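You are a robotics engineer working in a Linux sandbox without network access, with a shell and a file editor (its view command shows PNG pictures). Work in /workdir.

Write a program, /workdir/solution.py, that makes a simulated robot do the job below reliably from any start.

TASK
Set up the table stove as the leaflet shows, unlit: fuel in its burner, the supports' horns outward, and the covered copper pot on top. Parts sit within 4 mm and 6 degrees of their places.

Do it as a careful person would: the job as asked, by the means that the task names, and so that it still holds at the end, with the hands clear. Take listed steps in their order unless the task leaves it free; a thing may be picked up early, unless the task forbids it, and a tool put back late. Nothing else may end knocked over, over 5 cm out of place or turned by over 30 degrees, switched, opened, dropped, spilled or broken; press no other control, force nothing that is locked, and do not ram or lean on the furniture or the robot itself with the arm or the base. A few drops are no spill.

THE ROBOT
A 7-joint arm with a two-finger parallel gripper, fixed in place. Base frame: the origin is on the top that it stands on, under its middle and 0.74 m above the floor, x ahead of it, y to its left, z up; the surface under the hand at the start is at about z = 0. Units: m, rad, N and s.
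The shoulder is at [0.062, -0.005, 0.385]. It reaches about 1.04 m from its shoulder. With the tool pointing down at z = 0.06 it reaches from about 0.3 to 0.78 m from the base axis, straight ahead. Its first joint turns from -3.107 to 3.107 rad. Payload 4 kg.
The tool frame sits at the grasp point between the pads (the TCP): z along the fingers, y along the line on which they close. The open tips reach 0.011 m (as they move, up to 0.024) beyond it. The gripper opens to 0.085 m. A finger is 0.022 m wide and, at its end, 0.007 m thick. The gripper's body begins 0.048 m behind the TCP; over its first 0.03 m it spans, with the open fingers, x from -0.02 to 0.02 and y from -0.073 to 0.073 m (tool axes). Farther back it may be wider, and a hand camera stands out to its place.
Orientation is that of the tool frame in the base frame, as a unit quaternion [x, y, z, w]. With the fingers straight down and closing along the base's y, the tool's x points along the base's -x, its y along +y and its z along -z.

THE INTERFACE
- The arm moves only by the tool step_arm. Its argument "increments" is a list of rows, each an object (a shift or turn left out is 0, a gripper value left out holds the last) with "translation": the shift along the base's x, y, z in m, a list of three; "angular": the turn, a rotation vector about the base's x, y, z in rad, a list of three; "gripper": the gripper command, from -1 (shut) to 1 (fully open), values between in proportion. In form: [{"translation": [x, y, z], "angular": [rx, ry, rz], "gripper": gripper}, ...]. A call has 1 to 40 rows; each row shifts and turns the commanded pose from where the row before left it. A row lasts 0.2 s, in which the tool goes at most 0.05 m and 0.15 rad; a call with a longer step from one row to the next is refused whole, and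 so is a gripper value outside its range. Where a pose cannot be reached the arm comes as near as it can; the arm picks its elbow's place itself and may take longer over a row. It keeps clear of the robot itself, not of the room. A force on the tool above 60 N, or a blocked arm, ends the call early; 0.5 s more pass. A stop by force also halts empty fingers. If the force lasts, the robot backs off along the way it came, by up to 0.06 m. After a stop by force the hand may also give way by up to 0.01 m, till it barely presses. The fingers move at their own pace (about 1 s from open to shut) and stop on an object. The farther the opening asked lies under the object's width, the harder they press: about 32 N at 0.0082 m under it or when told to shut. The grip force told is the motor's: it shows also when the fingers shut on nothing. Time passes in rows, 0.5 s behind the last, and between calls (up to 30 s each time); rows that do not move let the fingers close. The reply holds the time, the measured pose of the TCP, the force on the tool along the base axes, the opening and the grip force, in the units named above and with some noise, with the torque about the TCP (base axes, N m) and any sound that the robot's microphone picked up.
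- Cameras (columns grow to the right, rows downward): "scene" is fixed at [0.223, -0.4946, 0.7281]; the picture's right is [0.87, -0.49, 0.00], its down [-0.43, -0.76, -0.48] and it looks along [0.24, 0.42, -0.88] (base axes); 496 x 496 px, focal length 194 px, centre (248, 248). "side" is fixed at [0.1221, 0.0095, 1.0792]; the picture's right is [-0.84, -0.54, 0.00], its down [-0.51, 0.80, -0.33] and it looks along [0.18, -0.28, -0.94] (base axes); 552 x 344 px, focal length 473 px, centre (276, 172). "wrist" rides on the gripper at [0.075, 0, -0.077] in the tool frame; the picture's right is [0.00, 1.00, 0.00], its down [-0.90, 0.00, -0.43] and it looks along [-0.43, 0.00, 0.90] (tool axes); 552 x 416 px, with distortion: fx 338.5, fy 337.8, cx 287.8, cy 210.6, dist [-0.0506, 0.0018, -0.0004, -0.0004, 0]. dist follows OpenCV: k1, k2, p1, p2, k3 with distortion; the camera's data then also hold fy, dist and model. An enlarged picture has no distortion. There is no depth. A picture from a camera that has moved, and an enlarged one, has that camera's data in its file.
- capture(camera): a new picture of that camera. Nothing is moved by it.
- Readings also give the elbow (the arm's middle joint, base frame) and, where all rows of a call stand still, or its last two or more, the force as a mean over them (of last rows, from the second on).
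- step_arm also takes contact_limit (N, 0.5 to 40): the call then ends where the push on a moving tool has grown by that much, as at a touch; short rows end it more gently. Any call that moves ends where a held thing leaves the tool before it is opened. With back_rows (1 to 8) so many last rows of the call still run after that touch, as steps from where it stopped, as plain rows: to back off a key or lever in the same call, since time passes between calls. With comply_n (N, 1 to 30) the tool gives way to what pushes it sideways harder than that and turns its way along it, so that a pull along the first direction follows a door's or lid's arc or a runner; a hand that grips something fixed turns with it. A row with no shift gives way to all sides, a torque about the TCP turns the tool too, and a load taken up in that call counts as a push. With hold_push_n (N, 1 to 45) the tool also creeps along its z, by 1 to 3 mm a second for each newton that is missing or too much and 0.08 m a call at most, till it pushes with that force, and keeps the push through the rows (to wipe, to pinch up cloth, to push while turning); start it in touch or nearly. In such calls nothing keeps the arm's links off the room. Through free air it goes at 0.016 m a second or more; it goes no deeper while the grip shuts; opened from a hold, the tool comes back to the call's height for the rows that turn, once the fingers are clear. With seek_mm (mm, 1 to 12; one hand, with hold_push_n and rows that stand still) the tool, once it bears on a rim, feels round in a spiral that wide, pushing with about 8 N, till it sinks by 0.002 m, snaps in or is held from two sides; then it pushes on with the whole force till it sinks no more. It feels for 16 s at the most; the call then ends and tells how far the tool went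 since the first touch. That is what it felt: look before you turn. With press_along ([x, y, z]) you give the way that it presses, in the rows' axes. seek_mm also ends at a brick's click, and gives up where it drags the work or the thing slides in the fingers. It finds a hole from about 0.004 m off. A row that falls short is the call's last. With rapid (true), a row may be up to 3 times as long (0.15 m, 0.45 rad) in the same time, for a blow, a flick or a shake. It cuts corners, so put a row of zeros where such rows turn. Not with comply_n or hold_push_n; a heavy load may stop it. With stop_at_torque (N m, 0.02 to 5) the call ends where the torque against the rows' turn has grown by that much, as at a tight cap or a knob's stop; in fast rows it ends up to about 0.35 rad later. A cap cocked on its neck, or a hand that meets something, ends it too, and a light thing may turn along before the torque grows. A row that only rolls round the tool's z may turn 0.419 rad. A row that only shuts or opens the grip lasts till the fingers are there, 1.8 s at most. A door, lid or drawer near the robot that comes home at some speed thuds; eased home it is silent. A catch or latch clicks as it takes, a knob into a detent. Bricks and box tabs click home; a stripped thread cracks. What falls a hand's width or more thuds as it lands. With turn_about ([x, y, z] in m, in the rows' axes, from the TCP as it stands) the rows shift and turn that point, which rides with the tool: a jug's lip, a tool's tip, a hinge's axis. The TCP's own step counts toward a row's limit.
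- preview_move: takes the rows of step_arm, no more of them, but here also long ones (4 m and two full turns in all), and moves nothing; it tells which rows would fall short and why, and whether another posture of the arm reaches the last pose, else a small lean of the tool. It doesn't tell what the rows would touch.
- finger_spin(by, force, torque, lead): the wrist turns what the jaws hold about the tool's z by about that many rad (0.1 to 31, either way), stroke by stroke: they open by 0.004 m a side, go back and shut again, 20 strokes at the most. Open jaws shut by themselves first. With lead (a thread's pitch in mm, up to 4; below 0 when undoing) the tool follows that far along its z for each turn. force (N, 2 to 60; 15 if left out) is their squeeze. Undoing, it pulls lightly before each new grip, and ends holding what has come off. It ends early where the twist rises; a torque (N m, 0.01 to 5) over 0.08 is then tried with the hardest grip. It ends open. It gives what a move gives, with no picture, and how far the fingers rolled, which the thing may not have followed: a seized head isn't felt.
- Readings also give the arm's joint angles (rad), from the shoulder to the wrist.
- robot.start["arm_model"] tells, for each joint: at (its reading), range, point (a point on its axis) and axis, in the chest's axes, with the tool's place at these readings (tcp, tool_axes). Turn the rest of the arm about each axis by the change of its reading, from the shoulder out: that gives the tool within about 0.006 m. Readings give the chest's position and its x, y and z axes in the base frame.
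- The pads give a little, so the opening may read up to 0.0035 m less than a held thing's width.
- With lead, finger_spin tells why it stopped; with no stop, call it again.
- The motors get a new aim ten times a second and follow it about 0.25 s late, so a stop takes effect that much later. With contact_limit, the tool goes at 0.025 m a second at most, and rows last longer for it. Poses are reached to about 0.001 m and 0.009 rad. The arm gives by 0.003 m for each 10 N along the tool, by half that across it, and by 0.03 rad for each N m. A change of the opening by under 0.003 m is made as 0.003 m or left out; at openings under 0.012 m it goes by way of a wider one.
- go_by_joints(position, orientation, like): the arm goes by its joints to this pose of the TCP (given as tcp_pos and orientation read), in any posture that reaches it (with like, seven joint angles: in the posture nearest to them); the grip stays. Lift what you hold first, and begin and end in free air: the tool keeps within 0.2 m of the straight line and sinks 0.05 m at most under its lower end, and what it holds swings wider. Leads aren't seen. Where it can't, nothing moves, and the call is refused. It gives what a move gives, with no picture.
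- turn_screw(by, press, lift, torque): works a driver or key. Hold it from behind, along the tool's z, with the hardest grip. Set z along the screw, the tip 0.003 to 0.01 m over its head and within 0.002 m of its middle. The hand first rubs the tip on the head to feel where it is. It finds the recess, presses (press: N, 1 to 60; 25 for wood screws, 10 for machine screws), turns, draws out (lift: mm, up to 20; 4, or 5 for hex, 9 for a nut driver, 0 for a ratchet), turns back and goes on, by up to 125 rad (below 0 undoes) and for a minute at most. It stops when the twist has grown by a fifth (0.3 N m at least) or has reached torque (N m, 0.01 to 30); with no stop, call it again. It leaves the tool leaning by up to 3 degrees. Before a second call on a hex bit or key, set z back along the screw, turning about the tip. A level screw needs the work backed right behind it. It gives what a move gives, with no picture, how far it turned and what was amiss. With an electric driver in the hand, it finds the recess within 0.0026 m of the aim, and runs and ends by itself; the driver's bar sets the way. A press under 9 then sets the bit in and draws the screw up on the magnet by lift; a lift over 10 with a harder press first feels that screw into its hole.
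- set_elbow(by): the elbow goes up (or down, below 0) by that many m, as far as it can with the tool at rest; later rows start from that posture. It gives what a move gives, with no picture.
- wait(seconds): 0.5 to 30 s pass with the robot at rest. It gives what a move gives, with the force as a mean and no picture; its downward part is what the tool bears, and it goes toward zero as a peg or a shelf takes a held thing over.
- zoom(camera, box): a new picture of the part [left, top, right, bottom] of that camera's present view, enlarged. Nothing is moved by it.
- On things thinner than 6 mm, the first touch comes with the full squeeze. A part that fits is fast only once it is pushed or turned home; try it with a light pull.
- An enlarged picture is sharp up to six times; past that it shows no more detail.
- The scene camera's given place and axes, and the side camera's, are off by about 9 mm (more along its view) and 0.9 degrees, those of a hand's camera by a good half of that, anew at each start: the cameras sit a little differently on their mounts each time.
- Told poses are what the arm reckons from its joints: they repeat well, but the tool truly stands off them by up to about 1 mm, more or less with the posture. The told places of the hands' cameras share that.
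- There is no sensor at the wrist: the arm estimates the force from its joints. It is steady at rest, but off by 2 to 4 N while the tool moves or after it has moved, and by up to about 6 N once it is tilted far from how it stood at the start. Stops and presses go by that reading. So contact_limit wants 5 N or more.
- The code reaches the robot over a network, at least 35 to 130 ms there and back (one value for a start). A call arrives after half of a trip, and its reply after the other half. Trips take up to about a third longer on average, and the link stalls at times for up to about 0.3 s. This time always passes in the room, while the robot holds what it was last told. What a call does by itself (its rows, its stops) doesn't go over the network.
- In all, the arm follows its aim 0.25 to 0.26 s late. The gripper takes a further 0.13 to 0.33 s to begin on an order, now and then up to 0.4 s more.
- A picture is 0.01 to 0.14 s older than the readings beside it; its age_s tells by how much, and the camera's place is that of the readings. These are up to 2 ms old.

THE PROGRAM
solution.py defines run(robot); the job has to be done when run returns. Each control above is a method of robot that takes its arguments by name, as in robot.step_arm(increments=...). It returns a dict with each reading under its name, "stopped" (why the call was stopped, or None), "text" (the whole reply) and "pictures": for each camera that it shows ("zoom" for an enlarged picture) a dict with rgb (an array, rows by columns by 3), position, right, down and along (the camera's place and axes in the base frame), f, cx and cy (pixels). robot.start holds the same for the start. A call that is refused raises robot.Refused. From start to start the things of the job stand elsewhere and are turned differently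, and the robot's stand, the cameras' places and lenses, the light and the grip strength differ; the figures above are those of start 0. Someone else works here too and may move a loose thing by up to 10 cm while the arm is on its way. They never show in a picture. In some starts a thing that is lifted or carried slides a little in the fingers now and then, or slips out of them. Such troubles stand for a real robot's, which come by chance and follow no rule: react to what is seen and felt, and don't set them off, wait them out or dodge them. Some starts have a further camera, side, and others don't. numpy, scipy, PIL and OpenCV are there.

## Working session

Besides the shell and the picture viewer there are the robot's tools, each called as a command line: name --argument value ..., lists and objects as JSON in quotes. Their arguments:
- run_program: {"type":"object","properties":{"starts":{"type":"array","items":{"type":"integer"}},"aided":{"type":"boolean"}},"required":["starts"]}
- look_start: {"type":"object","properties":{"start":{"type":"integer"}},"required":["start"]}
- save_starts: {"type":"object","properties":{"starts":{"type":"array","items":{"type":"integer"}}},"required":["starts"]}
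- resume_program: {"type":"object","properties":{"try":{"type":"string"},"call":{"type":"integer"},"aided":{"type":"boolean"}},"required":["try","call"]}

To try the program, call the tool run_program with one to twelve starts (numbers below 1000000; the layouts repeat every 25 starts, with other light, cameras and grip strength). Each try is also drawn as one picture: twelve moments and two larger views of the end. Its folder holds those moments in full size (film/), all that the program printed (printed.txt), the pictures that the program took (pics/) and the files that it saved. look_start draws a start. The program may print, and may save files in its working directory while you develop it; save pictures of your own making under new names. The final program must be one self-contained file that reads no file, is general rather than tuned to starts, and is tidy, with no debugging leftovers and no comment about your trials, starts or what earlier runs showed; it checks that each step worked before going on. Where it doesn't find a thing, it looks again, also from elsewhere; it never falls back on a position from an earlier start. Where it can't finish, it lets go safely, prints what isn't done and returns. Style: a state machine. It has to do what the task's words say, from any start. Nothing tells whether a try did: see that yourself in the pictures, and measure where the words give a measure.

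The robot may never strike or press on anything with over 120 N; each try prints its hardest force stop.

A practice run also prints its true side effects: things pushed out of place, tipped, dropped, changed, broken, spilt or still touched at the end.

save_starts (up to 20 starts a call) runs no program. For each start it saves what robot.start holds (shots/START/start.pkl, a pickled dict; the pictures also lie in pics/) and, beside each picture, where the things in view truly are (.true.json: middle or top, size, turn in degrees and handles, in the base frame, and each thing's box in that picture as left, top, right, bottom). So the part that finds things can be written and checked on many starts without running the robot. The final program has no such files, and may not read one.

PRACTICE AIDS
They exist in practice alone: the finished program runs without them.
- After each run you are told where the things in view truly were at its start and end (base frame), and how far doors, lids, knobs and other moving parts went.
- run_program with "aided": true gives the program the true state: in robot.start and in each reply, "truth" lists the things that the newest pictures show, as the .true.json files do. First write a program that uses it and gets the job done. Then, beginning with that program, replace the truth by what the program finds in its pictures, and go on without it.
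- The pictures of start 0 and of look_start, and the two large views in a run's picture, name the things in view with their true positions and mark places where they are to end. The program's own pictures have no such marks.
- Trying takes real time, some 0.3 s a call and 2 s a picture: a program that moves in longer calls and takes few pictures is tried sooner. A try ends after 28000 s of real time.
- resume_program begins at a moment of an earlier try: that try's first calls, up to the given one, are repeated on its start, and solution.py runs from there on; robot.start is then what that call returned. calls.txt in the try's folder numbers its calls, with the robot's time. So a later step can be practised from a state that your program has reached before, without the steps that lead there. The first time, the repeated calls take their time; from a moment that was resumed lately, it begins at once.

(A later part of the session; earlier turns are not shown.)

```bash
cd /workdir && cat src/d_vision.py
```

```text
# ---------------------------------------------------------------- pictures

# Each material's shades as (middle, spread) of log(red / green), log(blue / green) and log(green), less the table's.
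SHADES = {
    'table': [((0.0, 0.0, -0.1), (0.06, 0.07, 0.9))],
    'paper': [((0.14, 0.08, 0.2), (0.07, 0.09, 0.7))],
    'steel': [((0.14, 0.11, 0.1), (0.09, 0.11, 1.2)), ((0.06, 0.17, 0.1), (0.07, 0.1, 1.1))],
    'iron': [((0.17, 0.05, -0.85), (0.08, 0.1, 0.75)), ((0.18, -0.1, -1.5), (0.2, 0.24, 0.55))],
    'pink': [((0.57, 0.22, -0.3), (0.2, 0.15, 1.2))],
    'brass': [((0.35, -1.0, -0.6), (0.22, 0.6, 1.6))],
    'copper': [((0.59, -0.29, -0.5), (0.13, 0.15, 1.1)), ((0.85, -0.55, -1.3), (0.33, 0.35, 0.9))],
    'beech': [((0.39, -0.25, -0.55), (0.1, 0.17, 1.1))],
    'walnut': [((0.41, -0.05, -0.85), (0.16, 0.16, 0.55))],
}
TABLE_GREEN = (-0.13, -0.15, 4.8)
RAY_STEPS = np.concatenate([np.arange(1, 40, 1.5), 40 * 1.05 ** np.arange(44)])


def shades_of(rgb):
    logs = np.log(rgb + 4)
    return np.stack([logs[..., 0] - logs[..., 1], logs[..., 2] - logs[..., 1], logs[..., 1]], -1)


def table_shade(rgb, known):
    """The shade of the table top: the picture's commonest green like the known one, or under any colour cast."""
    expected, leeway = (np.float32(TABLE_GREEN), 0.12) if known is None else (known, 0.03)
    shades = shades_of(cv2.blur(rgb, (5, 5)))[::5, ::5].reshape(-1, 3)
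    casts = np.array(list(itertools.product(np.linspace(-2, 2, 13), np.linspace(-2, 2, 7))))
    tints = expected[:2] + casts @ [(leeway, -leeway), (0.025, 0.025)]
    near = (length(shades[:, :2] - tints[:, None]) < 0.05) & (shades[:, 2] > expected[2] - 1)
    best = near[np.argmax(near.sum(1) * np.exp(-0.5 * length(casts) ** 2))]
    return np.median(shades[best], 0) if best.mean() > 0.08 else expected


def told_pose(picture):
    axes = np.stack([picture[name] for name in ('right', 'down', 'along')], 1)
    return at(*np.multiply(picture['position'], 1000)) @ turn(*Rotation.from_matrix(axes).as_rotvec())


class View:
    """One picture. For the hand's camera: with the tool's pose, the camera's pose on it and the fingers' opening."""

    def __init__(self, picture, table=None, tool=None, camera=None, width=OPEN):
        self.rgb = cv2.GaussianBlur(picture['rgb'].astype(np.float32), (0, 0), 0.7)
        self.size = np.array(self.rgb.shape[1::-1])
        self.focal = np.array([picture['f'], picture.get('fy', picture['f'])])
        self.centre = np.array([picture['cx'], picture['cy']]) - 0.5
        self.bend = picture.get('dist', np.zeros(5))
        self.pose = told_pose(picture) if tool is None else tool @ camera
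        self.tool, self.width = tool, width
        self.table = table_shade(self.rgb, table)
        self.grain = max(float(np.median(length(self.rgb[:, 1:] - self.rgb[:, :-1]))), 1.1)
        self.heed = np.ones(self.rgb.shape[:2], np.float32)
        self.maps = {}

    @property
    def eye(self):
        return self.pose[:3, 3]

    def pixels(self, points, pose=None):
        seen = apply(inverse(self.pose if pose is None else pose), points)
        depth = np.maximum(seen[..., 2], 1)
        x, y = np.clip(seen[..., 0] / depth, -1.6, 1.6), np.clip(seen[..., 1] / depth, -1.6, 1.6)
        k1, k2, p1, p2, _ = self.bend
        square = x * x + y * y
        gain = 1 + square * (k1 + k2 * square) + 2 * (p2 * x + p1 * y)
        return np.stack([x * gain + p2 * square, y * gain + p1 * square], -1) * self.focal + self.centre

    def frames(self, pixels):
        return ((pixels >= 3) & (pixels < self.size - 4)).all(-1)

    def pixel_size(self, point):
        return length(point - self.eye) / self.focal[0]

    def shows(self, points, things):
        """Which points lie in the picture, hidden neither by these things nor by the fingers."""
        shown = self.frames(self.pixels(points))
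        start = points[shown]
        way, far = unit(self.eye - start), length(self.eye - start)
        free = np.ones(len(start), bool)
        for thing in things:
            foot = np.clip(((thing.middle - start) * way).sum(1), 0, far)
            near = np.flatnonzero(free & (length(start + foot[:, None] * way - thing.middle) < thing.shape.reach + 2))
            steps = RAY_STEPS[RAY_STEPS < foot[near].max(initial=0) + thing.shape.reach]
            steps = np.minimum(steps, far[near, None] - 40)
            gaps = thing.distance(start[near, None] + way[near, None] * steps[..., None])
            free[near] = (gaps > np.minimum(0.04 * steps, 1.5) - 0.35).all(1)
        if self.tool is not None:
            steps = np.minimum(np.arange(45, 140, 3), far[:, None])
            rays = apply(inverse(self.tool), self.eye - way[:, None] * steps[..., None])
            free &= finger_distance(rays, self.width).min(1, initial=np.inf) > 1.5
        shown[shown] = free
        return shown

    def muting(self, things, *covers):
        """A copy of the view that pays no heed to the edges and holes of these things, where the covers leave them bare."""
        view = copy.copy(self)
        view.heed, view.maps = self.heed.copy(), {key: image for key, image in self.maps.items() if key in SHADES}
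        for thing in things:
            points, normals, _ = self.edge_points(thing, [*covers, *(other for other in things if other is not thing)])
            reach = normals[:, ::-1] * [1, -1] * 3 * max(1, thing.shape.radius / 60)
            lines = np.stack([self.pixels(points) - reach, self.pixels(points) + reach], 1)
            cv2.polylines(view.heed, lines.round().astype(np.int32), False, 0, 4)
            for hole in thing.shape.holes:
                cv2.fillConvexPoly(view.heed, self.pixels(apply(thing.pose, hole)).round().astype(np.int32), 0)
        return view

    def sample(self, image, pixels):
        pixels = pixels.astype(np.float32)
        if not pixels.size:
            return np.zeros(pixels.shape[:-1] + image.shape[2:])
        return cv2.remap(image, pixels[..., 0], pixels[..., 1], cv2.INTER_LINEAR, borderMode=cv2.BORDER_REPLICATE)

    def likeness(self, material):
        """How much each pixel looks like the material, from 0 to 1."""
        if material not in self.maps:
            shades = shades_of(cv2.GaussianBlur(self.rgb, (0, 0), 0.8)) - self.table
            apart = np.min([(((shades - np.float32(middle)) / np.float32(spread)) ** 2).sum(-1)
                            for middle, spread in SHADES[material]], 0)
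            self.maps[material] = 1 / (1 + np.minimum(apart, 100) ** 3)
        return self.maps[material]

    def edginess(self, slack):
        """How clear an edge lies within `slack` pixels of each pixel, for eight directions laid side by side."""
        if slack not in self.maps:
            across, down = (cv2.Sobel(self.rgb, -1, dx, dy, scale=1 / 8) for dx, dy in ((1, 0), (0, 1)))
            slopes = np.array([length(across * np.float32(np.cos(a)) + down * np.float32(np.sin(a)))
                               for a in np.arange(8) * np.pi / 8])
            clear = np.maximum(slopes - 1.5 * np.roll(slopes, 4, 0), 0) / (slopes + 2 * self.grain) * self.heed
            spread = np.ones((slack + 1, slack + 1), np.uint8)
            self.maps[slack] = np.hstack([cv2.GaussianBlur(cv2.dilate(layer, spread), (0, 0), slack / 2) for layer in clear])
        return self.maps[slack]

    def edge_points(self, thing, others):
        """Visible points on a thing's edges: their places, their normals in the picture and their weights."""
        step = 5 * max(1, thing.shape.radius / 60) * self.pixel_size(thing.middle)
        edges = carry_edges(thing.pose, thing.shape.edges(apply(inverse(thing.pose), self.eye), step))
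        edges = edges[self.shows(edges[:, :3], [thing, *others])]
        along = self.pixels(edges[:, :3] + edges[:, 3:] / 2) - self.pixels(edges[:, :3] - edges[:, 3:] / 2)
        heed = np.maximum(self.sample(self.heed, self.pixels(edges[:, None, :3]))[:, 0], 0.25)
        return edges[:, :3], unit(along)[:, ::-1] * [1, -1], np.minimum(length(along) / 5, 1) * heed

    def edge_scores(self, points, normals, weights, slack):
        """For each of several placings of a thing's edge points, how much of an edge lies near them."""
        layer = np.round(np.arctan2(normals[:, 1], normals[:, 0]) / (np.pi / 8)) % 8
        pixels = self.pixels(points)
        edges = self.sample(self.edginess(slack), pixels + layer[:, None] * [self.size[0], 0]) * self.frames(pixels)
        return edges @ weights / (weights.sum() + 3)

    def match(self, points, normals, window):
        """For each edge point the likeliest edge in the picture along its normal: how far off, and how surely one."""
        steps = np.arange(-window - 1, window + 1.01, 0.5)
        line = self.pixels(points)[:, None] + steps[:, None] * normals[:, None]
        along = (normals[:, ::-1] * [1, -1])[:, None]
        profile = sum(self.sample(self.rgb, line + k * along) for k in (-2, -1, 0, 1, 2)) / 5
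        slope = length(profile[:, 2:] - profile[:, :-2])
        before, here, after, steps = slope[:, :-2], slope[:, 1:-1], slope[:, 2:], steps[2:-2]
        peaks = (here > before) & (here >= after) & (self.sample(self.heed, line[:, 2:-2]) > 0.5)
        appeal = np.sqrt(here) * np.exp(-0.5 * (steps / (0.6 * window)) ** 2) * peaks
        best = np.arange(len(points)), appeal.argmax(1)
        fraction = (before[best] - after[best]) / np.minimum(before[best] - 2 * here[best] + after[best], -1e-6)
        sureness = np.clip(here[best] / self.grain / 2 - 0.5, 0, 1) * (appeal[best] > 0)
        return steps[best[1]] + 0.25 * np.clip(fraction, -1, 1), sureness

    def correspondences(self, thing, others, window):
        points, normals, weights = self.edge_points(thing, others)
        away, sureness = self.match(points, normals, window)
        return points, normals, self.pixels(points) + away[:, None] * normals, weights * sureness

    def patches(self, thing, others):
        """Visible points on a thing's faces, by material, and on the ground close round it."""
        groups = [(material, apply(thing.pose, skin)) for material, skin in thing.shape.skins]
        groups = [(material, points[thing.distance(points + 2 * unit(self.eye - points)) > 1]) for material, points in groups]
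        corners = apply(thing.pose, thing.shape.outline)
        ground = corners + unit((corners - thing.middle) * [1, 1, 0]) * max(5, thing.shape.reach / 8)
        ground[:, 2] = corners[:, 2].min() + 0.5
        groups.append((None, ground))
        shown = self.shows(np.vstack([points for _, points in groups]), [thing, *others])
        shown = np.split(shown, np.cumsum([len(points) for _, points in groups]))
        return [(material, points[mask]) for (material, points), mask in zip(groups, shown)]

    def colour_match(self, thing, others, shifts=np.zeros((1, 3))):
        """For each shift of the thing: how far its faces have their colour, and how far the ground round it has, too."""
        *faces, (_, ground) = self.patches(thing, others)
        inside = np.hstack([self.sample(self.likeness(material), self.pixels(points + shifts[:, None]))
                            for material, points in faces])
        outside = self.sample(self.likeness(thing.shape.material), self.pixels(ground + shifts[:, None]))
        return inside.sum(1) / (inside.shape[1] + 3), outside.sum(1) / (outside.shape[1] + 3)

    def edge_match(self, thing, others):
        """The share of a thing's visible edges that the picture has."""
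        points, normals, weights = self.edge_points(thing, others)
        away, sureness = self.match(points, normals, 2.5)
        return (weights * sureness / (1 + (away / 1.2) ** 4)).sum() / (weights.sum() + 3)

    def share_in_sight(self, thing, others):
        corners = apply(thing.pose, thing.shape.outline)
        return self.shows(corners + [0, 0, 1], others).mean()


# ---------------------------------------------------------------- fitting shapes to pictures

def robust_solve(misses, weights, start, spread, scale):
    """The parameters, in units of their expected `spread` about zero, that make the misses (pixels) small."""
    spread, scaled = np.asarray(spread, float), np.array(start, float)
    free = np.flatnonzero(spread)
    for _ in range(4):
        miss = misses(scaled * spread)
        slopes = np.stack([(misses((scaled + 1e-3 * np.eye(len(spread))[k]) * spread) - miss) / 1e-3 for k in free], 1)
        trust = weights / (1 + (miss / scale) ** 2) ** 2 / (4 * scale ** 2)
        scaled[free] -= np.linalg.solve(slopes.T @ (slopes * trust[:, None]) + np.eye(len(free)),
                                        slopes.T @ (miss * trust) + scaled[free])
    return scaled


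def fit(views, thing, others, pivot, spread, windows=(6, 4, 2.5, 2)):
    """Moves a thing, in the axes of `pivot` and by about `spread`, till its edges lie on those in the views."""
    own, scaled = inverse(pivot) @ thing.pose, np.zeros(6)
    for window in windows:
        found = [view.correspondences(thing, others, window) for view in views]
        local = [apply(own @ inverse(thing.pose), points) for points, *_ in found]

        def misses(six):
            moved = pivot @ offset(six)
            return np.concatenate([((view.pixels(apply(moved, points)) - goals) * normals).sum(1)
                                   for view, points, (_, normals, goals, _) in zip(views, local, found)])

        scaled = robust_solve(misses, np.concatenate([f[3] for f in found]), scaled, spread, window / 3)
        thing.pose = pivot @ offset(scaled * spread) @ own
    return thing


def calibrate(views, base, camera):
    """Refines the camera's pose on the hand and the base's place together, from views of the base from several sides."""
    spread = np.array([5, 5, 15, 0.01, 0.01, 0.01, 10, 10, 0, 0, 0, 0.1])
    begun, scaled = base.pose, np.zeros(12)
    for window in (3, 2.5, 2, 2):
        found = [view.correspondences(base, [], window) for view in views]
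        local = [apply(inverse(base.pose), points) for points, *_ in found]

        def misses(both):
            mounted, place = camera @ offset(both[:6]), begun @ offset(both[6:])
            return np.concatenate([((view.pixels(apply(place, points), view.tool @ mounted) - goals) * normals).sum(1)
                                   for view, points, (_, normals, goals, _) in zip(views, local, found)])

        for scale in (8, 3, window / 3):
            scaled = robust_solve(misses, np.concatenate([f[3] for f in found]), scaled, spread, scale)
        base.pose = begun @ offset((scaled * spread)[6:])
        for view in views:
            view.pose = view.tool @ camera @ offset((scaled * spread)[:6])
    return camera @ offset((scaled * spread)[:6])


def square_grid(half, step):
    steps = np.arange(-int(half / step), int(half / step) + 1) * step
    return np.stack(np.broadcast_arrays(steps[:, None], steps, 0.0), -1)


def candidates(view, thing, centre, reach, count):
    """The spots within reach of the centre where a patch of the thing's colour and size lies, best first."""
    shape, cell = thing.shape, max(thing.shape.reach / 12, 3)
    faces = apply(thing.pose, shape.skins[0][1]) - thing.middle * [1, 1, 0]
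    faces = faces[thing.distance(faces + thing.middle * [1, 1, 0] + [0, 0, 2]) > 1]
    radii = length(square_grid(1.25 * shape.reach + 2 * cell, cell))
    inner = np.histogram(length(faces[:, :2]), np.arange(0, radii.max() + 2 * cell, cell))[0]
    inner = cv2.blur((inner / (np.arange(len(inner)) + 0.5))[(radii / cell).astype(int)], (2, 2))
    outer = 1.0 * ((inner < 0.05 * inner.max()) & (radii < 1.25 * length(faces[:, :2]).max() + 2 * cell))
    spots = square_grid(reach + shape.reach, cell) + [*centre[:2], faces[:, 2].mean()]
    pixels = view.pixels(spots)
    colour = np.where(view.frames(pixels), view.sample(view.likeness(shape.material), pixels), 0.2)
    appeal = cv2.filter2D(colour, -1, inner / inner.sum() - outer / outer.sum())
    appeal[length(spots[..., :2] - centre[:2]) > reach] = 0
    found = []
    while len(found) < count and appeal.max() > 0.15:
        found.append(spots[np.unravel_index(appeal.argmax(), appeal.shape)] * [1, 1, 0])
        appeal[length(spots[..., :2] - found[-1][:2]) < 0.7 * shape.reach] = 0
    return found


def guesses(view, thing, others, spot, leeway, count):
    """The likeliest turns and places of a thing that rests as it does now, within `leeway` of the spot."""
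    shape = thing.shape
    step = max(shape.reach / 12, 1.5 * view.pixel_size(spot))
    shifts = square_grid(leeway, step).reshape(-1, 3)
    slack = 2 if step < 3 * view.pixel_size(spot) else 4
    period = shape.period if abs(thing.pose[2, 2]) > 0.99 else 2 * np.pi
    turns = np.arange(0, period + 1e-6, 1.5 * step / shape.reach)
    found = []
    for angle in turns:
        trial = Thing(shape, at(*spot) @ turn(z=angle) @ at(*-thing.middle[:2]) @ thing.pose)
        points, normals, weights = view.edge_points(trial, others)
        inside, outside = view.colour_match(trial, others, shifts)
        scores = view.edge_scores(points + shifts[:, None], normals, weights, slack) + inside - outside
        found.append((scores.max(), angle, at(*shifts[scores.argmax()]) @ trial.pose))
    best = []
    for _, angle, pose in sorted(found, key=first, reverse=True):
        if len(best) < count and all(abs(wrap((angle - other) * 2 * np.pi / period)) > 1 for other, _ in best):
            best.append((angle, pose))
    return [pose for _, pose in best]


def slipped_poses(view, thing, others, grip, sags):
    """The likeliest poses of a thing that may have slid down and swung between the pads, whose axes `grip` gives."""
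    points, normals, weights = view.edge_points(thing, others)
    points, normals, weights = (values[::len(points) // 90 + 1] for values in (points, normals, weights))
    shifts = np.array(list(itertools.product([0], (-1, 0, 1), np.arange(-6, 19, 1.0))))
    found = []
    for swing, sag in itertools.product(np.arange(-33, 34, 1.5) * DEG, sags):
        turned = turn(sag, swing) @ inverse(grip)
        scores = view.edge_scores(apply(grip, apply(turned, points) + shifts[:, None]), normals, weights, 4)
        found += [(scores[k], grip @ at(*shifts[k]) @ turned @ thing.pose) for k in np.argsort(-scores)[:4]]
    best = []
    for _, pose in sorted(found, key=first, reverse=True):
        if len(best) < 8 and not any(alike(pose, other, 2, 2.5 * DEG) for other in best):
            best.append(pose)
    return best


def fit_held(view, part, others, pads, by_wall):
    """Corrects the pose of a part between the pads. It counts as slid or swung only where the picture plainly says so."""
    grip = pads @ turn(y=np.arctan2(-pads[2, 0], -pads[2, 2]))
    seating = np.array([0.3, 0.8, 0.3, 0.02, 0, 0.02])

    def refined(pose, spread):
        thing = fit([view], Thing(part.shape, pose), others, grip, spread, (5, 3, 2))
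        return view.edge_match(thing, others), thing.pose

    kept, pose = refined(part.pose, seating)
    trials = [pose]
    if kept < 0.8:
        trials += slipped_poses(view, Thing(part.shape, pose), others, grip, np.arange(-3, 4, 1.5) * DEG if by_wall else [0])
    slid, moved = max((refined(trial, seating + [0, 0, 1, 0, 0.03, 0]) for trial in trials), key=first)
    part.pose = moved if slid > kept + 0.1 else pose
    fit_held.log = kept, slid, moved
    return max(kept, slid)


def settle(view, thing, others, leeway=6.0):
    """Slides and turns a resting thing onto its edges in the view. Tells how well it then matches, from 0 to 1."""
    widest = np.clip(leeway / view.pixel_size(thing.middle), 3, 14)
    turning = 0 if thing.shape.period == 0 and abs(thing.pose[2, 2]) > 0.99 else leeway / thing.shape.reach
    fit([view], thing, others, at(*thing.middle), [leeway, leeway, 0, 0, 0, turning], np.geomspace(widest, 2, 4))
    return agreement(view, thing, others)


def agreement(view, thing, others):
    inside, _ = view.colour_match(thing, others)
    return view.edge_match(thing, others) * min(1.5 * inside[0], 1)


def detect(view, shape, rest, others, centre, reach):
    """Looks for a shape that rests in this way, at any place and turn. Gives how good the best match is, and the thing."""
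    best = 0, None
    for spot in candidates(view, Thing(shape, rest), centre, reach, 3):
        for pose in guesses(view, Thing(shape, rest), others, spot, 0.4 * shape.reach, 2):
            thing = Thing(shape, pose)
            quality = settle(view, thing, others, max(shape.reach / 12, 3))
            quality *= min(view.share_in_sight(thing, others) / 0.6, 1)
            if quality > best[0]:
                best = quality, thing
        if best[0] > 0.7:
            break
    return best


def locate(views, thing, others):
    """Fits a thing to views from several sides: resting as it is or, where that matches plainly better, leaning."""
    trials = []
    for doubt, spread in ((0, [6, 6, 0, 0, 0, 0.15]), (0.1, [8, 8, 10, 0.25, 0.25, 0.15])):
        trial = fit(views, Thing(thing.shape, thing.pose), others, at(*thing.middle), spread, (9, 6, 4, 2.5, 2))
        trials.append((np.mean([agreement(view, trial, others) for view in views]) - doubt, trial))
    return max(trials, key=first)


def detect_leaflet(views, base):
    """The leaflet's board near the base: paper all over its face, and none before it or beside it."""
    foot, top = np.insert(LEAFLET.solids[0].outline[[0, 2]], 1, 0, 1)
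    face = [foot + (top - foot) * up + (0, y, 0) for up in (0.03, 0.2, 0.45, 0.7, 0.97) for y in np.linspace(-202, 202, 7)]
    around = [foot + (-10, y, 0) for y in np.linspace(-200, 200, 14)]
    around += [foot + (top - foot) * up + (0, y, 0) for up in np.linspace(0, 0.9, 7) for y in (-220, 220)]
    points = np.array(face + around)
    worth = np.repeat([(1, -2), (-1, 0.1)], [len(face), len(around)], 0)

    def best_of(origin, turns, shifts, blur):
        images = [cv2.blur(np.dstack([view.likeness('paper'), view.likeness('table')]), (blur, blur)) for view in views]
        found = []
        for angle in turns:
            axes, scores = origin @ turn(z=angle), 0
            for view, image in zip(views, images):
                pixels = view.pixels(apply(axes, points + shifts[:, None]))
                scores = scores + ((view.sample(image, pixels) * worth).sum(-1) * view.frames(pixels)).sum(-1)
            scores = np.where(apply(axes, shifts) @ axes[:3, 0] > 400, scores, 0)
            found.append((scores.max(), axes @ at(*shifts[scores.argmax()])))
        return max(found, key=first)

    behind = square_grid(200, 15).reshape(-1, 3) * [1, 2, 0] + [360, 0, 0]
    _, pose = best_of(base.pose, np.arange(0, 360, 5) * DEG, behind, 15)
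    _, pose = best_of(pose, np.arange(-8, 9, 2) * DEG, square_grid(40, 4).reshape(-1, 3) * [1, 3, 0], 7)
    score, pose = best_of(pose, np.arange(-2, 3) * DEG, square_grid(12, 3).reshape(-1, 3), 5)
    return Thing(LEAFLET, pose) if score > 10 else None
```

```bash
cd /workdir && cat src/e_plan.py
```

```text
# ---------------------------------------------------------------- the leaflet's steps

@dataclasses.dataclass(frozen=True)
class Step:
    """How one part is held and where it goes. Heights of the grip count from the part's underside."""
    shape: Shape
    seats: list            # its poses on the stove that will do
    entry: float           # how far above its seat it begins to go in
    caught: float          # how far above its seat it is surely in
    play: float            # how far off the middle it may be held as it goes in
    width: float           # between the pads, holding it
    opening: float         # between the pads, before and after
    pinch: float           # the height of the middle of the grip
    tips: float            # the least height of the finger tips
    wall: float = 0.0      # the radius of the wall that it is held by, if it is
    flare: float = 0.0     # how far that wall leans out
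    tilts: tuple = (0, 12, 22, 32, 42)


def turned_seats(height, yaws=range(0, 360, 15)):
    return [at(z=height) @ turn(z=yaw * DEG) for yaw in yaws]


STEPS = [
    Step(CUP, turned_seats(34), entry=7, caught=3, play=0.7, width=50, opening=70, pinch=18, tips=10),
    Step(BLOCK, turned_seats(43.5), entry=15, caught=7, play=0.9, width=37, opening=56, pinch=23, tips=17),
    Step(SPREADER, turned_seats(34), entry=30, caught=3, play=0.6, width=70, opening=OPEN, pinch=26, tips=14),
    *[Step(SUPPORT, STOVE_SLOTS, entry=15.5, caught=7, play=0.4, width=32, opening=48, pinch=68, tips=58)] * 4,
    Step(RING, turned_seats(96.3), entry=10, caught=3, play=0.7, width=16, opening=38, pinch=8, tips=2,
         wall=62, tilts=(0, 10, 20)),
    Step(POT, turned_seats(101, (90, 270)), entry=9.5, caught=4, play=0.8, width=5, opening=30, pinch=44, tips=30,
         wall=70, flare=10.5 * DEG, tilts=(0, 12, 22, 32)),
    Step(LID, turned_seats(150), entry=7, caught=3, play=0.8, width=30, opening=56, pinch=26.5, tips=16),
]
APPROACH = 70.0
NUDGES = [(0, 0), (0, 0), (0, 2), (0, -2), (1.5, 0), (-1.5, 0), (0, 4), (0, -4)]


# ---------------------------------------------------------------- grasps and ways

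def grasps(step, tilts, pinch):
    """Tool poses, in the part's frame, that hold it."""
    for tilt in sorted({side * tilt * DEG for tilt in tilts for side in (1, -1)}):
        depth = np.clip((step.pinch - step.tips - 11 * abs(np.sin(tilt))) / max(np.cos(tilt), 0.5), 4, 15)
        behind = at(z=depth - tip_reach(step.width))
        if step.wall:
            for yaw, side in itertools.product(np.arange(0, 360, 15) * DEG, (1, -1)):
                yield turn(z=yaw) @ at(step.wall, 0, pinch) @ turn(y=step.flare) @ facing(side * np.pi / 2, tilt) @ behind
        else:
            for yaw in (90, 270) if step.shape is SUPPORT else range(0, 360, 15):
                yield at(z=pinch) @ facing(yaw * DEG, tilt) @ behind


def fallen_grasps(step, part):
    """Grasps for a part that has fallen over, as deep as the ground under it allows."""
    for pinch in (step.pinch, step.pinch / 2):
        for grasp in grasps(step, range(0, 181, 15), pinch):
            pose = part.pose @ grasp
            if pose[2, 2] < -0.45 and abs(pose[2, 1]) < (0.4 if step.shape is SUPPORT else 0.1):
                deep = pose @ at(z=6)
                lift = max(part.bottom + 1.5 - apply(deep, hand_points(round(step.width)))[:, 2].min(), 0)
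                if lift < 16:
                    yield inverse(part.pose) @ at(z=lift) @ deep


def resting_places(shape, hold, spots):
    """Poses in which a held part can be left on the table, and what each costs.

    Upright is best; else it should lie across the arm's reach, where the hand can lean along it.
    """
    square = turn(z=-np.arctan2(hold[1, 1], hold[1, 0]))
    for spot, rest, yaw, side in itertools.product(spots, rests(shape, 0), np.arange(0, 360, 30) * DEG, (0, np.pi)):
        pose = turn(z=yaw) @ rest @ turn(z=side) @ square
        pose = at(*(spot - apply(pose, shape.middle))[:2]) @ pose
        yield 6 * between(pose[:3, 2], [0, 0, 1]) + 4 * abs(pose[:2, 2] @ unit(spot - SHOULDER_POINT)[:2]), pose


def clearance(points, things):
    """How near the points come to the things and to the table, up to 40 mm; the last axis but one is searched."""
    gaps = np.minimum(points[..., 2], 40.0)
    for thing in things:
        near = length(points - thing.middle) < thing.shape.reach + 40
        if near.any():
            gaps[near] = np.minimum(gaps[near], thing.distance(points[near]))
    return gaps.min(-1)


def along_way(points, start, end):
    """The tool's points at poses between two that lie close together."""
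    count = int(length(end[:3, 3] - start[:3, 3]) / 8) + 2
    return np.linspace(apply(start, points), apply(end, points), count)


def awkwardness(pose, joints, before):
    """What a pose costs: the way to it, a leaning hand, and joints near their ends."""
    spare = np.minimum(joints - JOINT_LOW, JOINT_HIGH - joints)[[1, 3, 5, 6]]
    return (0.4 * np.abs(joints - before).max() + 6 * between(pose[:3, 2], [0, 0, -1]) ** 2 + 2 * abs(joints[2])
            + 4 * np.maximum(0.25 - spare, 0).sum())


def cheapest(options, rate, enough):
    """The option with the least sum of its own cost, given beside it, and of a further one that is slow to reckon.

    The search ends once `enough` options have proved possible.
    """
    best, least = None, np.inf
    for cost, option in sorted(options, key=first):
        if cost >= least or not enough:
            break
        cost += rate(option)
        enough -= cost < np.inf
        if cost < least:
            best, least = option, cost
    return best, least


def tightness(gap, least):
    return np.inf if gap < least else 12 / (gap + 2)


def plan_route(arm, goal, points, things, floor):
    """Poses that lead the tool's points to the goal, clear of the things and, between the ends, above the floor."""

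    def gaps_along(poses):
        joints = [arm.joints if pose is arm.pose else posture(pose) for pose in poses]
        if any(angles is None for angles in joints):
            return np.array([40, -np.inf, 40])
        way = np.vstack([np.linspace(a, b, int(np.abs(b - a).max() / 0.035) + 2) for a, b in zip(joints, joints[1:])])
        return clearance(np.array([apply(tool_pose(angles), points) for angles in way]), things)

    def is_clear(poses, wanted):
        gaps = gaps_along(poses)
        return gaps.min() > min(wanted, gaps[0], gaps[-1]) - 2

    def toward_free_ring(pose, pull, radius):
        return at(*pull * unit(around_arm(radius, azimuth(pose[:3, 3])) - pose[:3, 3] * [1, 1, 0])) @ pose

    def climb(pose, height):
        """From a pose up to the height: straight, aslant, or first out from under what overhangs it."""
        lift = height - apply(pose, points)[:, 2].min()
        if lift < 4:
            return [pose]
        aside = [toward_free_ring(pose, pull, 450) for pull in (0, 25, 50, 100)]
        ways = [[pose, at(z=lift) @ low] for low in aside] + [[pose, low, at(z=lift) @ low] for low in aside[1:]]
        ways = [(way, gaps_along(way)) for way in ways if posture(way[-1]) is not None]
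        return next((way for wanted in (22, 8) for way, gaps in ways
                     if gaps[-1] > wanted and gaps.min() > min(wanted / 2, gaps[0]) - 2), None)

    def crossing(start, end, pull):
        joints = arm.joints if start is arm.pose else posture(start)
        change = posture(end) - joints
        count = int(max(abs(change[0]) / 1.0, abs(change[3]) / 0.6, pull > 0)) + 1
        poses = [toward_free_ring(tool_pose(joints + change * k / count), pull, 300) for k in range(1, count)]
        for pose, height in zip(poses, np.linspace(start[2, 3], end[2, 3], count + 1)[1:]):
            pose[2, 3] = max(pose[2, 3], height)
        return [start, *(pose for pose in poses if posture(pose) is not None), end]

    if posture(goal) is None:
        return None
    if length(goal[:2, 3] - arm.pose[:2, 3]) < 50 and is_clear([arm.pose, goal], 15):
        return [goal]
    for height in floor + np.array([0, 25, 50, 90, 140, 200]):
        up, down = climb(arm.pose, height), climb(goal, height)
        for pull in (0, 90) if up and down else ():
            across = crossing(up[-1], down[-1], pull)
            if is_clear(across, 22):
                return up[1:] + across[1:-1] + down[::-1]
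    return None
```

```bash
cd /workdir && cat src/f_job.py
```

```text
# ---------------------------------------------------------------- the job

GOOD, FAIR, POOR = 0.55, 0.35, 0.25
PATIENCE = 10
UPRIGHT = np.eye(4)


class Job:
    """The state machine. Each state is a method that returns the next one."""

    def __init__(self, robot):
        self.arm = Arm(robot)
        self.camera = inverse(self.arm.pose) @ told_pose(robot.start['pictures']['wrist'])
        self.fixed_cameras = [name for name in robot.start['pictures'] if name != 'wrist']
        self.ahead = azimuth(self.arm.pose[:3, 3])
        self.table, self.views = None, []
        self.fixtures = [Thing(STAND, UPRIGHT), Thing(POST, at(-48, 172))]
        self.stove = self.rack = self.leaflet = None
        self.loose, self.bare_spots = {}, []
        self.full_slots, self.taken_seats = list(RACK_SLOTS), []
        self.steps = list(STEPS)
        self.centre = np.eye(4)
        self.part = self.hold = self.last_seen = None
        self.setbacks = self.misses = 0

    def run(self):
        state = self.survey
        while state:
            try:
                state = state()
            except (Trouble, ValueError, self.arm.robot.Refused) as trouble:
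                print(f'{state.__name__}: {trouble}')
                self.setbacks += 1
                state = self.recover if self.setbacks < PATIENCE else self.give_up if self.setbacks < PATIENCE + 3 else None
        print('Not done: ' + ', '.join(step.shape.name for step in self.steps) if self.steps else 'The stove is set up.')

    # ------------------------------------------------------------ what is known of the room

    @property
    def step(self):
        return self.steps[0]

    @property
    def from_rack(self):
        """Whether the step's part still stands in the holder."""
        return self.step.shape is SUPPORT and len(self.full_slots) == self.steps.count(self.step)

    @property
    def source(self):
        """The thing that the step's part is, or stands in."""
        return self.rack if self.from_rack else self.loose.get(self.step.shape)

    @source.setter
    def source(self, thing):
        if self.from_rack:
            self.rack = thing
        else:
            self.loose[self.step.shape] = thing

    def movables(self, *but):
        return [thing for thing in (self.rack, *self.loose.values()) if thing and thing not in but]

    def things(self, *but):
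        return [thing for thing in (*self.fixtures, self.stove) if thing and thing not in but] + self.movables(*but)

    def others(self, thing):
        """All that may hide a thing, the part in the hand included."""
        held = [self.part] if self.hold is not None and thing is not self.part else []
        return self.things(thing) + held

    def seats(self):
        """The part's poses on the stove that will do and are still free."""
        return [seat for seat in self.step.seats if all(seat is not taken for taken in self.taken_seats)]

    def seat_of(self, part):
        """The seat in which the part sits, if there is one."""
        pose, turning = inverse(self.stove.pose) @ part.pose, 5 if part.shape.period else 9
        return next((seat for seat in self.seats()
                     if alike(pose, seat, 3.5, turning * DEG) and pose[2, 2] > np.cos(5 * DEG)), None)

    def tool_points(self):
        points = hand_points(round(self.arm.width))
        if self.hold is None:
            return points
        return np.vstack([points, apply(self.hold, self.part.shape.corners[::3])])

    def is_gripping(self):
        return self.arm.squeeze > 5 and abs(self.arm.width - self.step.width) < min(3.5, self.step.width / 2)

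    def height_over(self, target):
        return (self.arm.pose @ self.hold - target)[2, 3]

    # ------------------------------------------------------------ moving

    def travel(self, goal):
        floor = 110 if self.hold is None else 72
        route = plan_route(self.arm, goal, self.tool_points(), self.things(), floor)
        if route is None:
            raise Trouble('no clear way')
        for pose in route:
            self.arm.swing(pose)
            self.mind_grip()

    def slide(self, goal, pace=15.0):
        self.arm.slide(goal, pace)
        if self.arm.stopped:
            raise Trouble(self.arm.stopped)
        self.mind_grip()

    def mind_grip(self):
        if self.hold is not None and not self.is_gripping():
            raise Trouble(f'the {self.step.shape.name} has slipped')

    def lower(self, depth, push):
        self.arm.slide(at(z=-depth) @ self.arm.pose, pace=3, contact_limit=push)

    def let_go(self):
        self.last_seen, self.hold = apply(self.arm.pose @ self.hold, self.part.shape.middle), None
        self.arm.grip(self.step.opening)
        self.slide(self.arm.pose @ at(z=-APPROACH))

    def put_down(self):
        """Leaves the held part on a bare spot of the table."""
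        rest, _ = self.plan_rest(self.hold, self.arm.joints, self.things(), 8)
        if rest is None:
            raise Trouble(f'no place to put the {self.step.shape.name} down')
        self.travel(at(z=45) @ rest @ inverse(self.hold))
        self.lower(52, 8)
        self.source = Thing(self.step.shape, rest)
        self.let_go()

    # ------------------------------------------------------------ looking

    def look(self):
        view = View(self.arm.picture('wrist'), self.table, self.arm.pose, self.camera, self.arm.width)
        if self.table is None:
            self.table = view.table
        self.views = self.views[-11:] + [view]
        if self.hold is not None:
            self.part.pose = self.arm.pose @ self.hold
        return view

    def look_at(self, target, distance, spin=None, tilt=25):
        """A picture of a point; `spin` asks for the camera's side, in degrees from straight outward."""
        options = []
        for own_spin, own_tilt in itertools.product(range(-150, 151, 30), (0, 12, 25, 38, 50)):
            turned = facing(azimuth(target) + own_spin * DEG, own_tilt * DEG)
            camera = turned @ self.camera
            pose = at(*(target - distance * (camera[:3, 2] - 0.08 * camera[:3, 1]) - camera[:3, 3])) @ turned
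            joints = posture(pose)
            if joints is not None:
                cost = 0.5 * np.abs(joints - self.arm.joints).max() if spin is None else abs(own_spin - spin) / 30
                options.append((cost + abs(own_tilt - tilt) / 12 + 2 * abs(joints[2]), pose))
        pose, _ = cheapest(options, lambda pose: tightness(clearance(apply(pose, self.tool_points()), self.things()), 30), 4)
        if pose is None:
            raise Trouble('no place to look from')
        self.travel(pose)
        return self.look()

    def best_detection(self, views, shape, rest, centre, reach, but=None):
        best, others = (GOOD, None), self.others(but)
        for view in views:
            quality, thing = detect(view, shape, rest, others, centre, reach)
            if quality > best[0]:
                best = quality, thing
                if quality > 0.7 and view.share_in_sight(thing, others) > 0.95:
                    break
        return best[1]

    def confirm(self, view, thing):
        """Whether a resting thing is seen at or near its place, which is then corrected."""
        turns = (0, -3.5, 3.5) if thing.shape is POT else (0,)
        trials = [Thing(thing.shape, thing.pose @ turn(z=angle * DEG)) for angle in turns]
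        quality, trial = max(((settle(view, trial, self.others(thing), 6), trial) for trial in trials), key=first)
        if quality < GOOD:
            moved = self.best_detection([view], thing.shape, thing.pose, thing.middle, 140, thing)
            trial = moved or (trial if quality > FAIR else None)
        if trial:
            thing.pose = trial.pose
        return trial is not None

    def review(self, view, *but):
        """Follows those things in the view that have been moved."""
        for thing in self.movables(*but):
            if view.share_in_sight(thing, self.others(thing)) > 0.6:
                self.confirm(view, thing)

    def sightings(self, view, centre, reach):
        """What may be the step's source in this view, the likeliest first: on the table, on the stove or in a slot."""
        shape, things, nooks = self.step.shape, self.things(), []
        if self.from_rack:
            shape, poses = rack_with(self.full_slots), [UPRIGHT]
        else:
            poses = rests(shape, 0) + rests(shape, PLATE_TOP)
            nooks = [self.stove.pose @ seat for seat in self.seats()[:4 if shape.period else 1]]
            if shape is SUPPORT and self.rack:
                nooks += [self.rack.pose @ slot for slot in RACK_SLOTS if all(slot is not full for full in self.full_slots)]
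        found = [detect(view, shape, pose, things, centre, reach) for pose in poses]
        found += [(settle(view, thing, things, 4), thing) for thing in (Thing(shape, nook) for nook in nooks)]
        return [thing for quality, thing in sorted(found, key=first, reverse=True) if quality > 0.2]

    def measure_hold(self, view):
        """Fits the part in the hand, where it may have slid or swung between the pads. Tells how well it matches."""
        pads = self.arm.pose @ at(z=tip_reach(self.arm.width) - 10)
        behind = [thing for thing in (self.stove, self.rack) if thing]
        match = fit_held(view.muting(behind, self.part), self.part, self.others(self.part), pads, self.step.wall)
        self.hold = inverse(self.arm.pose) @ self.part.pose
        return match

    def see_stove(self, view):
        """Where the stove appears in this view; the small errors that the picture has, it has for a held part, too."""
        seen, others = Thing(self.stove.shape, self.stove.pose), self.others(self.stove)
        fit([view], seen, others, seen.pose @ at(z=PLATE_TOP), [2, 2, 1, 0.004, 0.004, 0.01])
        if view.edge_match(seen, others) < FAIR:
            self.confirm(self.look_at(self.stove.middle, 420), self.stove)
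            self.stove.pose = turned_like(self.stove.pose, seen.pose)
            raise Trouble('the stove is not where it was')
        return seen.pose

    # ------------------------------------------------------------ planning

    def plan_grasp(self, part):
        """The best grasp with which the part can be set in its place, or else be put down in a better way."""
        step, things, others = self.step, self.things(), self.things(self.source)
        options = []
        for grasp in grasps(step, step.tilts, step.pinch) if part.pose[2, 2] > 0.85 else fallen_grasps(step, part):
            pose = part.pose @ grasp
            joints = posture(pose)
            if joints is not None:
                options.append((awkwardness(pose, joints, self.arm.joints), (grasp, joints)))

        def rate(plan_next, option):
            grasp, joints = option
            pose = part.pose @ grasp
            way = along_way(hand_points(round(step.opening)), pose @ at(z=-APPROACH), pose)
            if posture(pose @ at(z=-APPROACH)) is None or posture(at(z=60) @ pose) is None or clearance(way, things).min() < 1.5:
                return np.inf
            return tightness(clearance(way, others).min(), 1.5) + plan_next(inverse(grasp), joints, others, 2)[1]

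        for plan_next in (self.plan_place, self.plan_rest):
            best, _ = cheapest(options, functools.partial(rate, plan_next), 14)
            if best:
                return best[0]
        return None

    def plan_release(self, places, rise, hold, joints_before, things, enough):
        """The best of several places, each given with its cost, for a part that comes down from `rise` above it."""
        options, least = [], 1 if self.hold is None else -1
        for cost, place in places:
            pose = place @ inverse(hold)
            joints = posture(pose) if pose[2, 2] < -0.3 else None
            if joints is not None:
                options.append((cost + awkwardness(pose, joints, joints_before), place))

        def rate(place):
            pose = place @ inverse(hold)
            above, behind = at(z=rise) @ pose, pose @ at(z=-APPROACH)
            if posture(above) is None or posture(behind) is None:
                return np.inf
            ways = [along_way(hand_points(round(self.step.width)), above, pose),
                    along_way(hand_points(round(self.step.opening)), behind, pose)]
            return tightness(clearance(np.vstack(ways), things).min(), least)

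        return cheapest(options, rate, enough)

    def plan_place(self, hold, joints_before, things, enough):
        places = [(0, self.stove.pose @ seat) for seat in self.seats()]
        return self.plan_release(places, self.step.entry + 30, hold, joints_before, things, enough)

    def plan_rest(self, hold, joints_before, things, enough):
        shape = self.step.shape
        spots = [spot for spot in self.bare_spots[-4:]
                 if all(thing.distance(spot + circle(shape.reach, 12, 10)[:, :3]).min() > 8 for thing in things)]
        return self.plan_release(resting_places(shape, hold, spots), 45, hold, joints_before, things, enough)

    # ------------------------------------------------------------ states

    def survey(self):
        """Finds the base, and looks over the table to both sides of it."""
        side, ahead = 90 * np.sign(self.arm.joints[6]), self.ahead + (0, -0.6, 0.6)[self.setbacks % 3]
        self.stove = None
        views = [self.look_at(around_arm(450, ahead), 600, side)]
        views += [View(self.arm.picture(name)) for name in self.fixed_cameras]
        quality, base = max((detect(view, BASE, UPRIGHT, self.things(), around_arm(400, ahead), 600) for view in views), key=first)
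        if quality < FAIR:
            raise Trouble('the stove base is not to be seen')
        self.stove = base
        angles = azimuth(base.middle) + np.array([-0.6, 0, 0.6])
        for angle in angles if angles[1] > ahead else angles[::-1]:
            self.look_at(around_arm(450, angle), 600, side)
        return self.measure

    def measure(self):
        """Learns from the base how the camera truly sits on the hand, then finds the leaflet and the parts."""
        side = np.sign(self.arm.joints[6])
        base, close = self.stove, []
        for spin, tilt in ((90, 25), (30, 0), (-30, 25), (-120, 0)):
            view = self.look_at(base.middle, 270, side * spin, tilt)
            _, seen = detect(view, BASE, UPRIGHT, [], base.middle, 130)
            if seen is None:
                raise Trouble('the stove base is not where it was')
            seen.pose = turned_like(seen.pose, base.pose)
            trials = [fit([view], Thing(BASE, at(*(lift * unit(view.eye - seen.middle))) @ seen.pose), [], at(*seen.middle),
                          [8, 8, 8, 0.01, 0.01, 0.04], (12, 8, 5, 3, 2)) for lift in (-16, 0, 16)]
            best = max(trials, key=lambda trial: view.edge_match(trial, []))
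            if not close:
                base.pose = seen.pose
            view.pose = base.pose @ inverse(best.pose) @ view.pose
            close.append(view)
        camera = calibrate(close, base, self.camera)
        if min(view.edge_match(base, []) for view in close) < GOOD:
            raise Trouble('the views of the base disagree')
        self.camera = camera
        for view in self.views:
            view.pose = view.tool @ camera
        self.leaflet = detect_leaflet(self.views, base)
        if self.leaflet is None:
            raise Trouble('the leaflet is not to be seen')
        self.fixtures += [self.leaflet, Thing(WALL, self.leaflet.pose)]
        base.pose = turned_like(base.pose, self.leaflet.pose)
        for shape in (POT, LID, RING, SPREADER, CUP, BLOCK):
            self.loose[shape] = self.best_detection(self.views, shape, UPRIGHT, base.middle, 620)
        self.rack = self.best_detection(self.views, rack_with(self.full_slots), UPRIGHT, base.middle, 450)
        return self.choose

    def choose(self):
        if not self.steps:
            return self.finish
        return self.pick if self.source else self.find

    def find(self):
        """Looks for the step's part: round the place where it was last, then all over the table."""
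        spins = np.roll([90, 0, -90, 60, -30], -self.setbacks) * np.sign(self.arm.joints[6])
        lookouts = [] if self.last_seen is None else [(self.last_seen * [1, 1, 0], 380, spin) for spin in spins[:2]]
        lookouts += [(around_arm(420, azimuth(self.stove.middle) + angle), 520, spins[0]) for angle in (0, 0.55, 1, -0.55, -1)]
        self.arm.grip(OPEN)
        for target, distance, spin in lookouts:
            view = self.look_at(target, distance, spin)
            self.review(view)
            views = [view.muting([self.stove, *self.movables()])]
            seen = self.sightings(views[0], target, distance)
            if not seen:
                continue
            closer = self.look_at(seen[0].middle, 280, spin - np.copysign(90, spin))
            views.append(closer.muting([self.stove, *self.movables()]))
            found = [locate(views, thing, self.things()) for thing in seen]
            quality, thing = max(found, key=lambda entry: entry[0] * (1 + 0.2 * entry[1].pose[2, 2]))
            self.debug = found
            if quality > 0.42 and not self.from_rack and self.seat_of(thing) is not None:
                self.part = thing
                return self.tick_off
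            if quality > 0.42:
                self.source = thing
                return self.pick
        raise Trouble(f'the {self.step.shape.name} is not to be seen')

    def pick(self):
        """Brings the open fingers round the part, following it by sight, then grips and lifts it."""
        step, source, from_rack = self.step, self.source, self.from_rack
        slot = min(self.full_slots, key=lambda slot: length((source.pose @ slot)[:2, 3])) if from_rack else UPRIGHT
        other_slots = [other for other in self.full_slots if other is not slot]
        self.arm.grip(step.opening)
        for _ in range(4):
            part, self.last_seen = Thing(step.shape, source.pose @ slot), source.middle
            grasp = self.plan_grasp(part)
            if grasp is None:
                self.source = None
                raise Trouble(f'no way to take the {step.shape.name}')
            planned = part.pose @ grasp
            self.travel(planned @ at(z=-APPROACH))
            view = self.look()
            if not self.confirm(view, source):
                self.source = None
                raise Trouble(f'the {step.shape.name} is not where it was')
            self.review(view, source)
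            part.pose = source.pose @ slot
            beside = [Thing(rack_with(other_slots), source.pose)] if from_rack else self.things(source)
            if step.shape is SUPPORT and part.pose[2, 2] > 0.85:
                fit([view], part, beside, part.pose, [1, 1, 0, 0.015, 0.005, 0.015], (4, 3, 2))
            pose = part.pose @ grasp
            way = along_way(hand_points(round(step.opening)), pose @ at(z=-APPROACH), pose)
            if alike(pose, planned, 12, 9 * DEG) and clearance(way, self.things()).min() > 0.5:
                break
        else:
            raise Trouble(f'no steady sight of the {step.shape.name}')
        self.slide(pose @ at(z=15 - APPROACH))
        self.arm.slide(pose, pace=5, contact_limit=10)
        if not alike(self.arm.pose, pose, 4, 3 * DEG):
            raise Trouble(f'the fingers do not get round the {step.shape.name}')
        view = self.look()
        fit([view], part, beside, at(*part.middle), [1, 1, 0, 0, 0, 0.005])
        self.debug = view.edge_match(part, beside), inverse(pose) @ part.pose @ grasp
        if view.edge_match(part, beside) < POOR:
            raise Trouble(f'the {step.shape.name} is not between the fingers')
        self.arm.grip(0)
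        if not self.is_gripping():
            raise Trouble(f'the fingers missed the {step.shape.name}')
        if from_rack:
            self.full_slots, self.rack.shape = other_slots, rack_with(other_slots)
        else:
            self.source = None
        if part.bottom < 3:
            self.bare_spots.append(part.middle * [1, 1, 0])
        x, _, z = (inverse(self.arm.pose) @ part.pose @ grasp)[:3, 3]
        self.part, self.hold = part, at(x, 0, z) @ inverse(grasp)
        self.slide(at(z=35) @ self.arm.pose, pace=10)
        self.measure_hold(self.look())
        return self.place

    def place(self):
        """Carries the part over its seat, lines it up by sight and lowers it by touch."""
        step = self.step
        seat, _ = self.plan_place(self.hold, self.arm.joints, self.things(), 5)
        if seat is None:
            return self.regrasp
        seat = self.centre @ inverse(self.stove.pose) @ seat
        self.travel(at(z=step.entry + 28) @ self.stove.pose @ seat @ inverse(self.hold))
        for height in (12, 7):
            view, hold = self.look(), self.hold
            if self.measure_hold(view) < POOR:
                return self.regrasp
            if not alike(hold, self.hold, 4, 4 * DEG):
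                raise Trouble(f'the {step.shape.name} has shifted in the fingers')
            target = self.see_stove(view) @ seat @ at(*NUDGES[self.misses % len(NUDGES)])
            self.slide(at(z=step.entry + height) @ target @ inverse(self.hold), pace=8)
        for height in (4, 3, 2, 2):
            self.slide(at(z=step.entry + height) @ target @ inverse(self.hold), pace=8)
            if length((self.arm.pose @ self.hold - target)[:2, 3]) < step.play:
                break
        for push in (9, 14):
            aim = min(self.height_over(target), 0) - 4
            self.lower(self.height_over(target) - aim, push)
            self.mind_grip()
            if aim + 1.5 < self.height_over(target) < 2:
                break
        if self.height_over(target) > step.caught:
            self.misses += 1
            raise Trouble(f'the {step.shape.name} stops {self.height_over(target):.0f} mm short')
        self.part.pose = self.stove.pose @ seat
        self.let_go()
        return self.check

    def regrasp(self):
        self.put_down()
        raise Trouble(f'the {self.step.shape.name} has to be taken anew')

    def check(self):
        """Sees whether the part that was let go sits in its place."""
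        step, view = self.step, self.look()
        seat = inverse(self.stove.pose) @ self.part.pose
        both = Thing(self.stove.shape.plus(step.shape, seat), self.stove.pose)
        fit([view], both, self.things(self.stove), both.pose @ at(z=PLATE_TOP), [2, 2, 1, 0.004, 0.004, 0.01])
        seen, others = Thing(step.shape, both.pose @ seat), [Thing(self.stove.shape, both.pose), *self.things(self.stove)]
        fit([view], seen, others, seen.pose, [2, 2, 0.5, 0.02, 0.02, 0.03])
        self.part.pose = self.stove.pose @ inverse(both.pose) @ seen.pose
        self.debug = inverse(both.pose @ seat) @ seen.pose, view.edge_match(seen, others), view.colour_match(seen, others)[0]
        if view.edge_match(seen, others) < FAIR or self.seat_of(self.part) is None:
            raise Trouble(f'the {step.shape.name} is not in its place')
        return self.tick_off

    def tick_off(self):
        """Counts the part to the stove. Pot and lid go half way from the stove's middle to that of the part under them."""
        shape, seat = self.step.shape, self.seat_of(self.part)
        shift = (inverse(self.stove.pose) @ self.part.pose - seat)[:2, 3]
        self.stove.shape = self.stove.shape.plus(shape, at(*shift) @ seat)
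        self.centre = at(*shift / 2) if shape in (RING, POT) else np.eye(4)
        self.taken_seats.append(seat)
        print(f'{shape.name}: in place')
        self.steps.pop(0)
        self.last_seen, self.setbacks, self.misses = None, 0, 0
        return self.choose

    def recover(self):
        """Gets clear after a setback, and takes the job up again where it stands."""
        if self.leaflet is None:
            return self.survey
        if self.hold is not None and self.is_gripping():
            self.slide(at(z=25) @ self.arm.pose)
            return self.place
        self.back_off()
        return self.choose

    def back_off(self):
        if self.hold is not None:
            self.last_seen, self.hold = apply(self.arm.pose @ self.hold, self.part.shape.middle), None
        if self.steps:
            self.arm.grip(self.step.opening)
        if clearance(apply(self.arm.pose, self.tool_points()), self.things()) < 35:
            self.slide(self.arm.pose @ at(z=-50))

    def give_up(self):
        """Sets down what the hand holds: on a bare spot or, failing that, where it is."""
        if self.hold is not None and self.is_gripping() and self.setbacks == PATIENCE:
            self.slide(at(z=25) @ self.arm.pose)
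            self.put_down()
        elif self.hold is not None and self.is_gripping():
            self.lower(Thing(self.part.shape, self.arm.pose @ self.hold).bottom + 5, 8)
            self.let_go()
        self.back_off()

    def finish(self):
        self.slide(at(z=60) @ self.arm.pose)


def run(robot):
    Job(robot).run()
```

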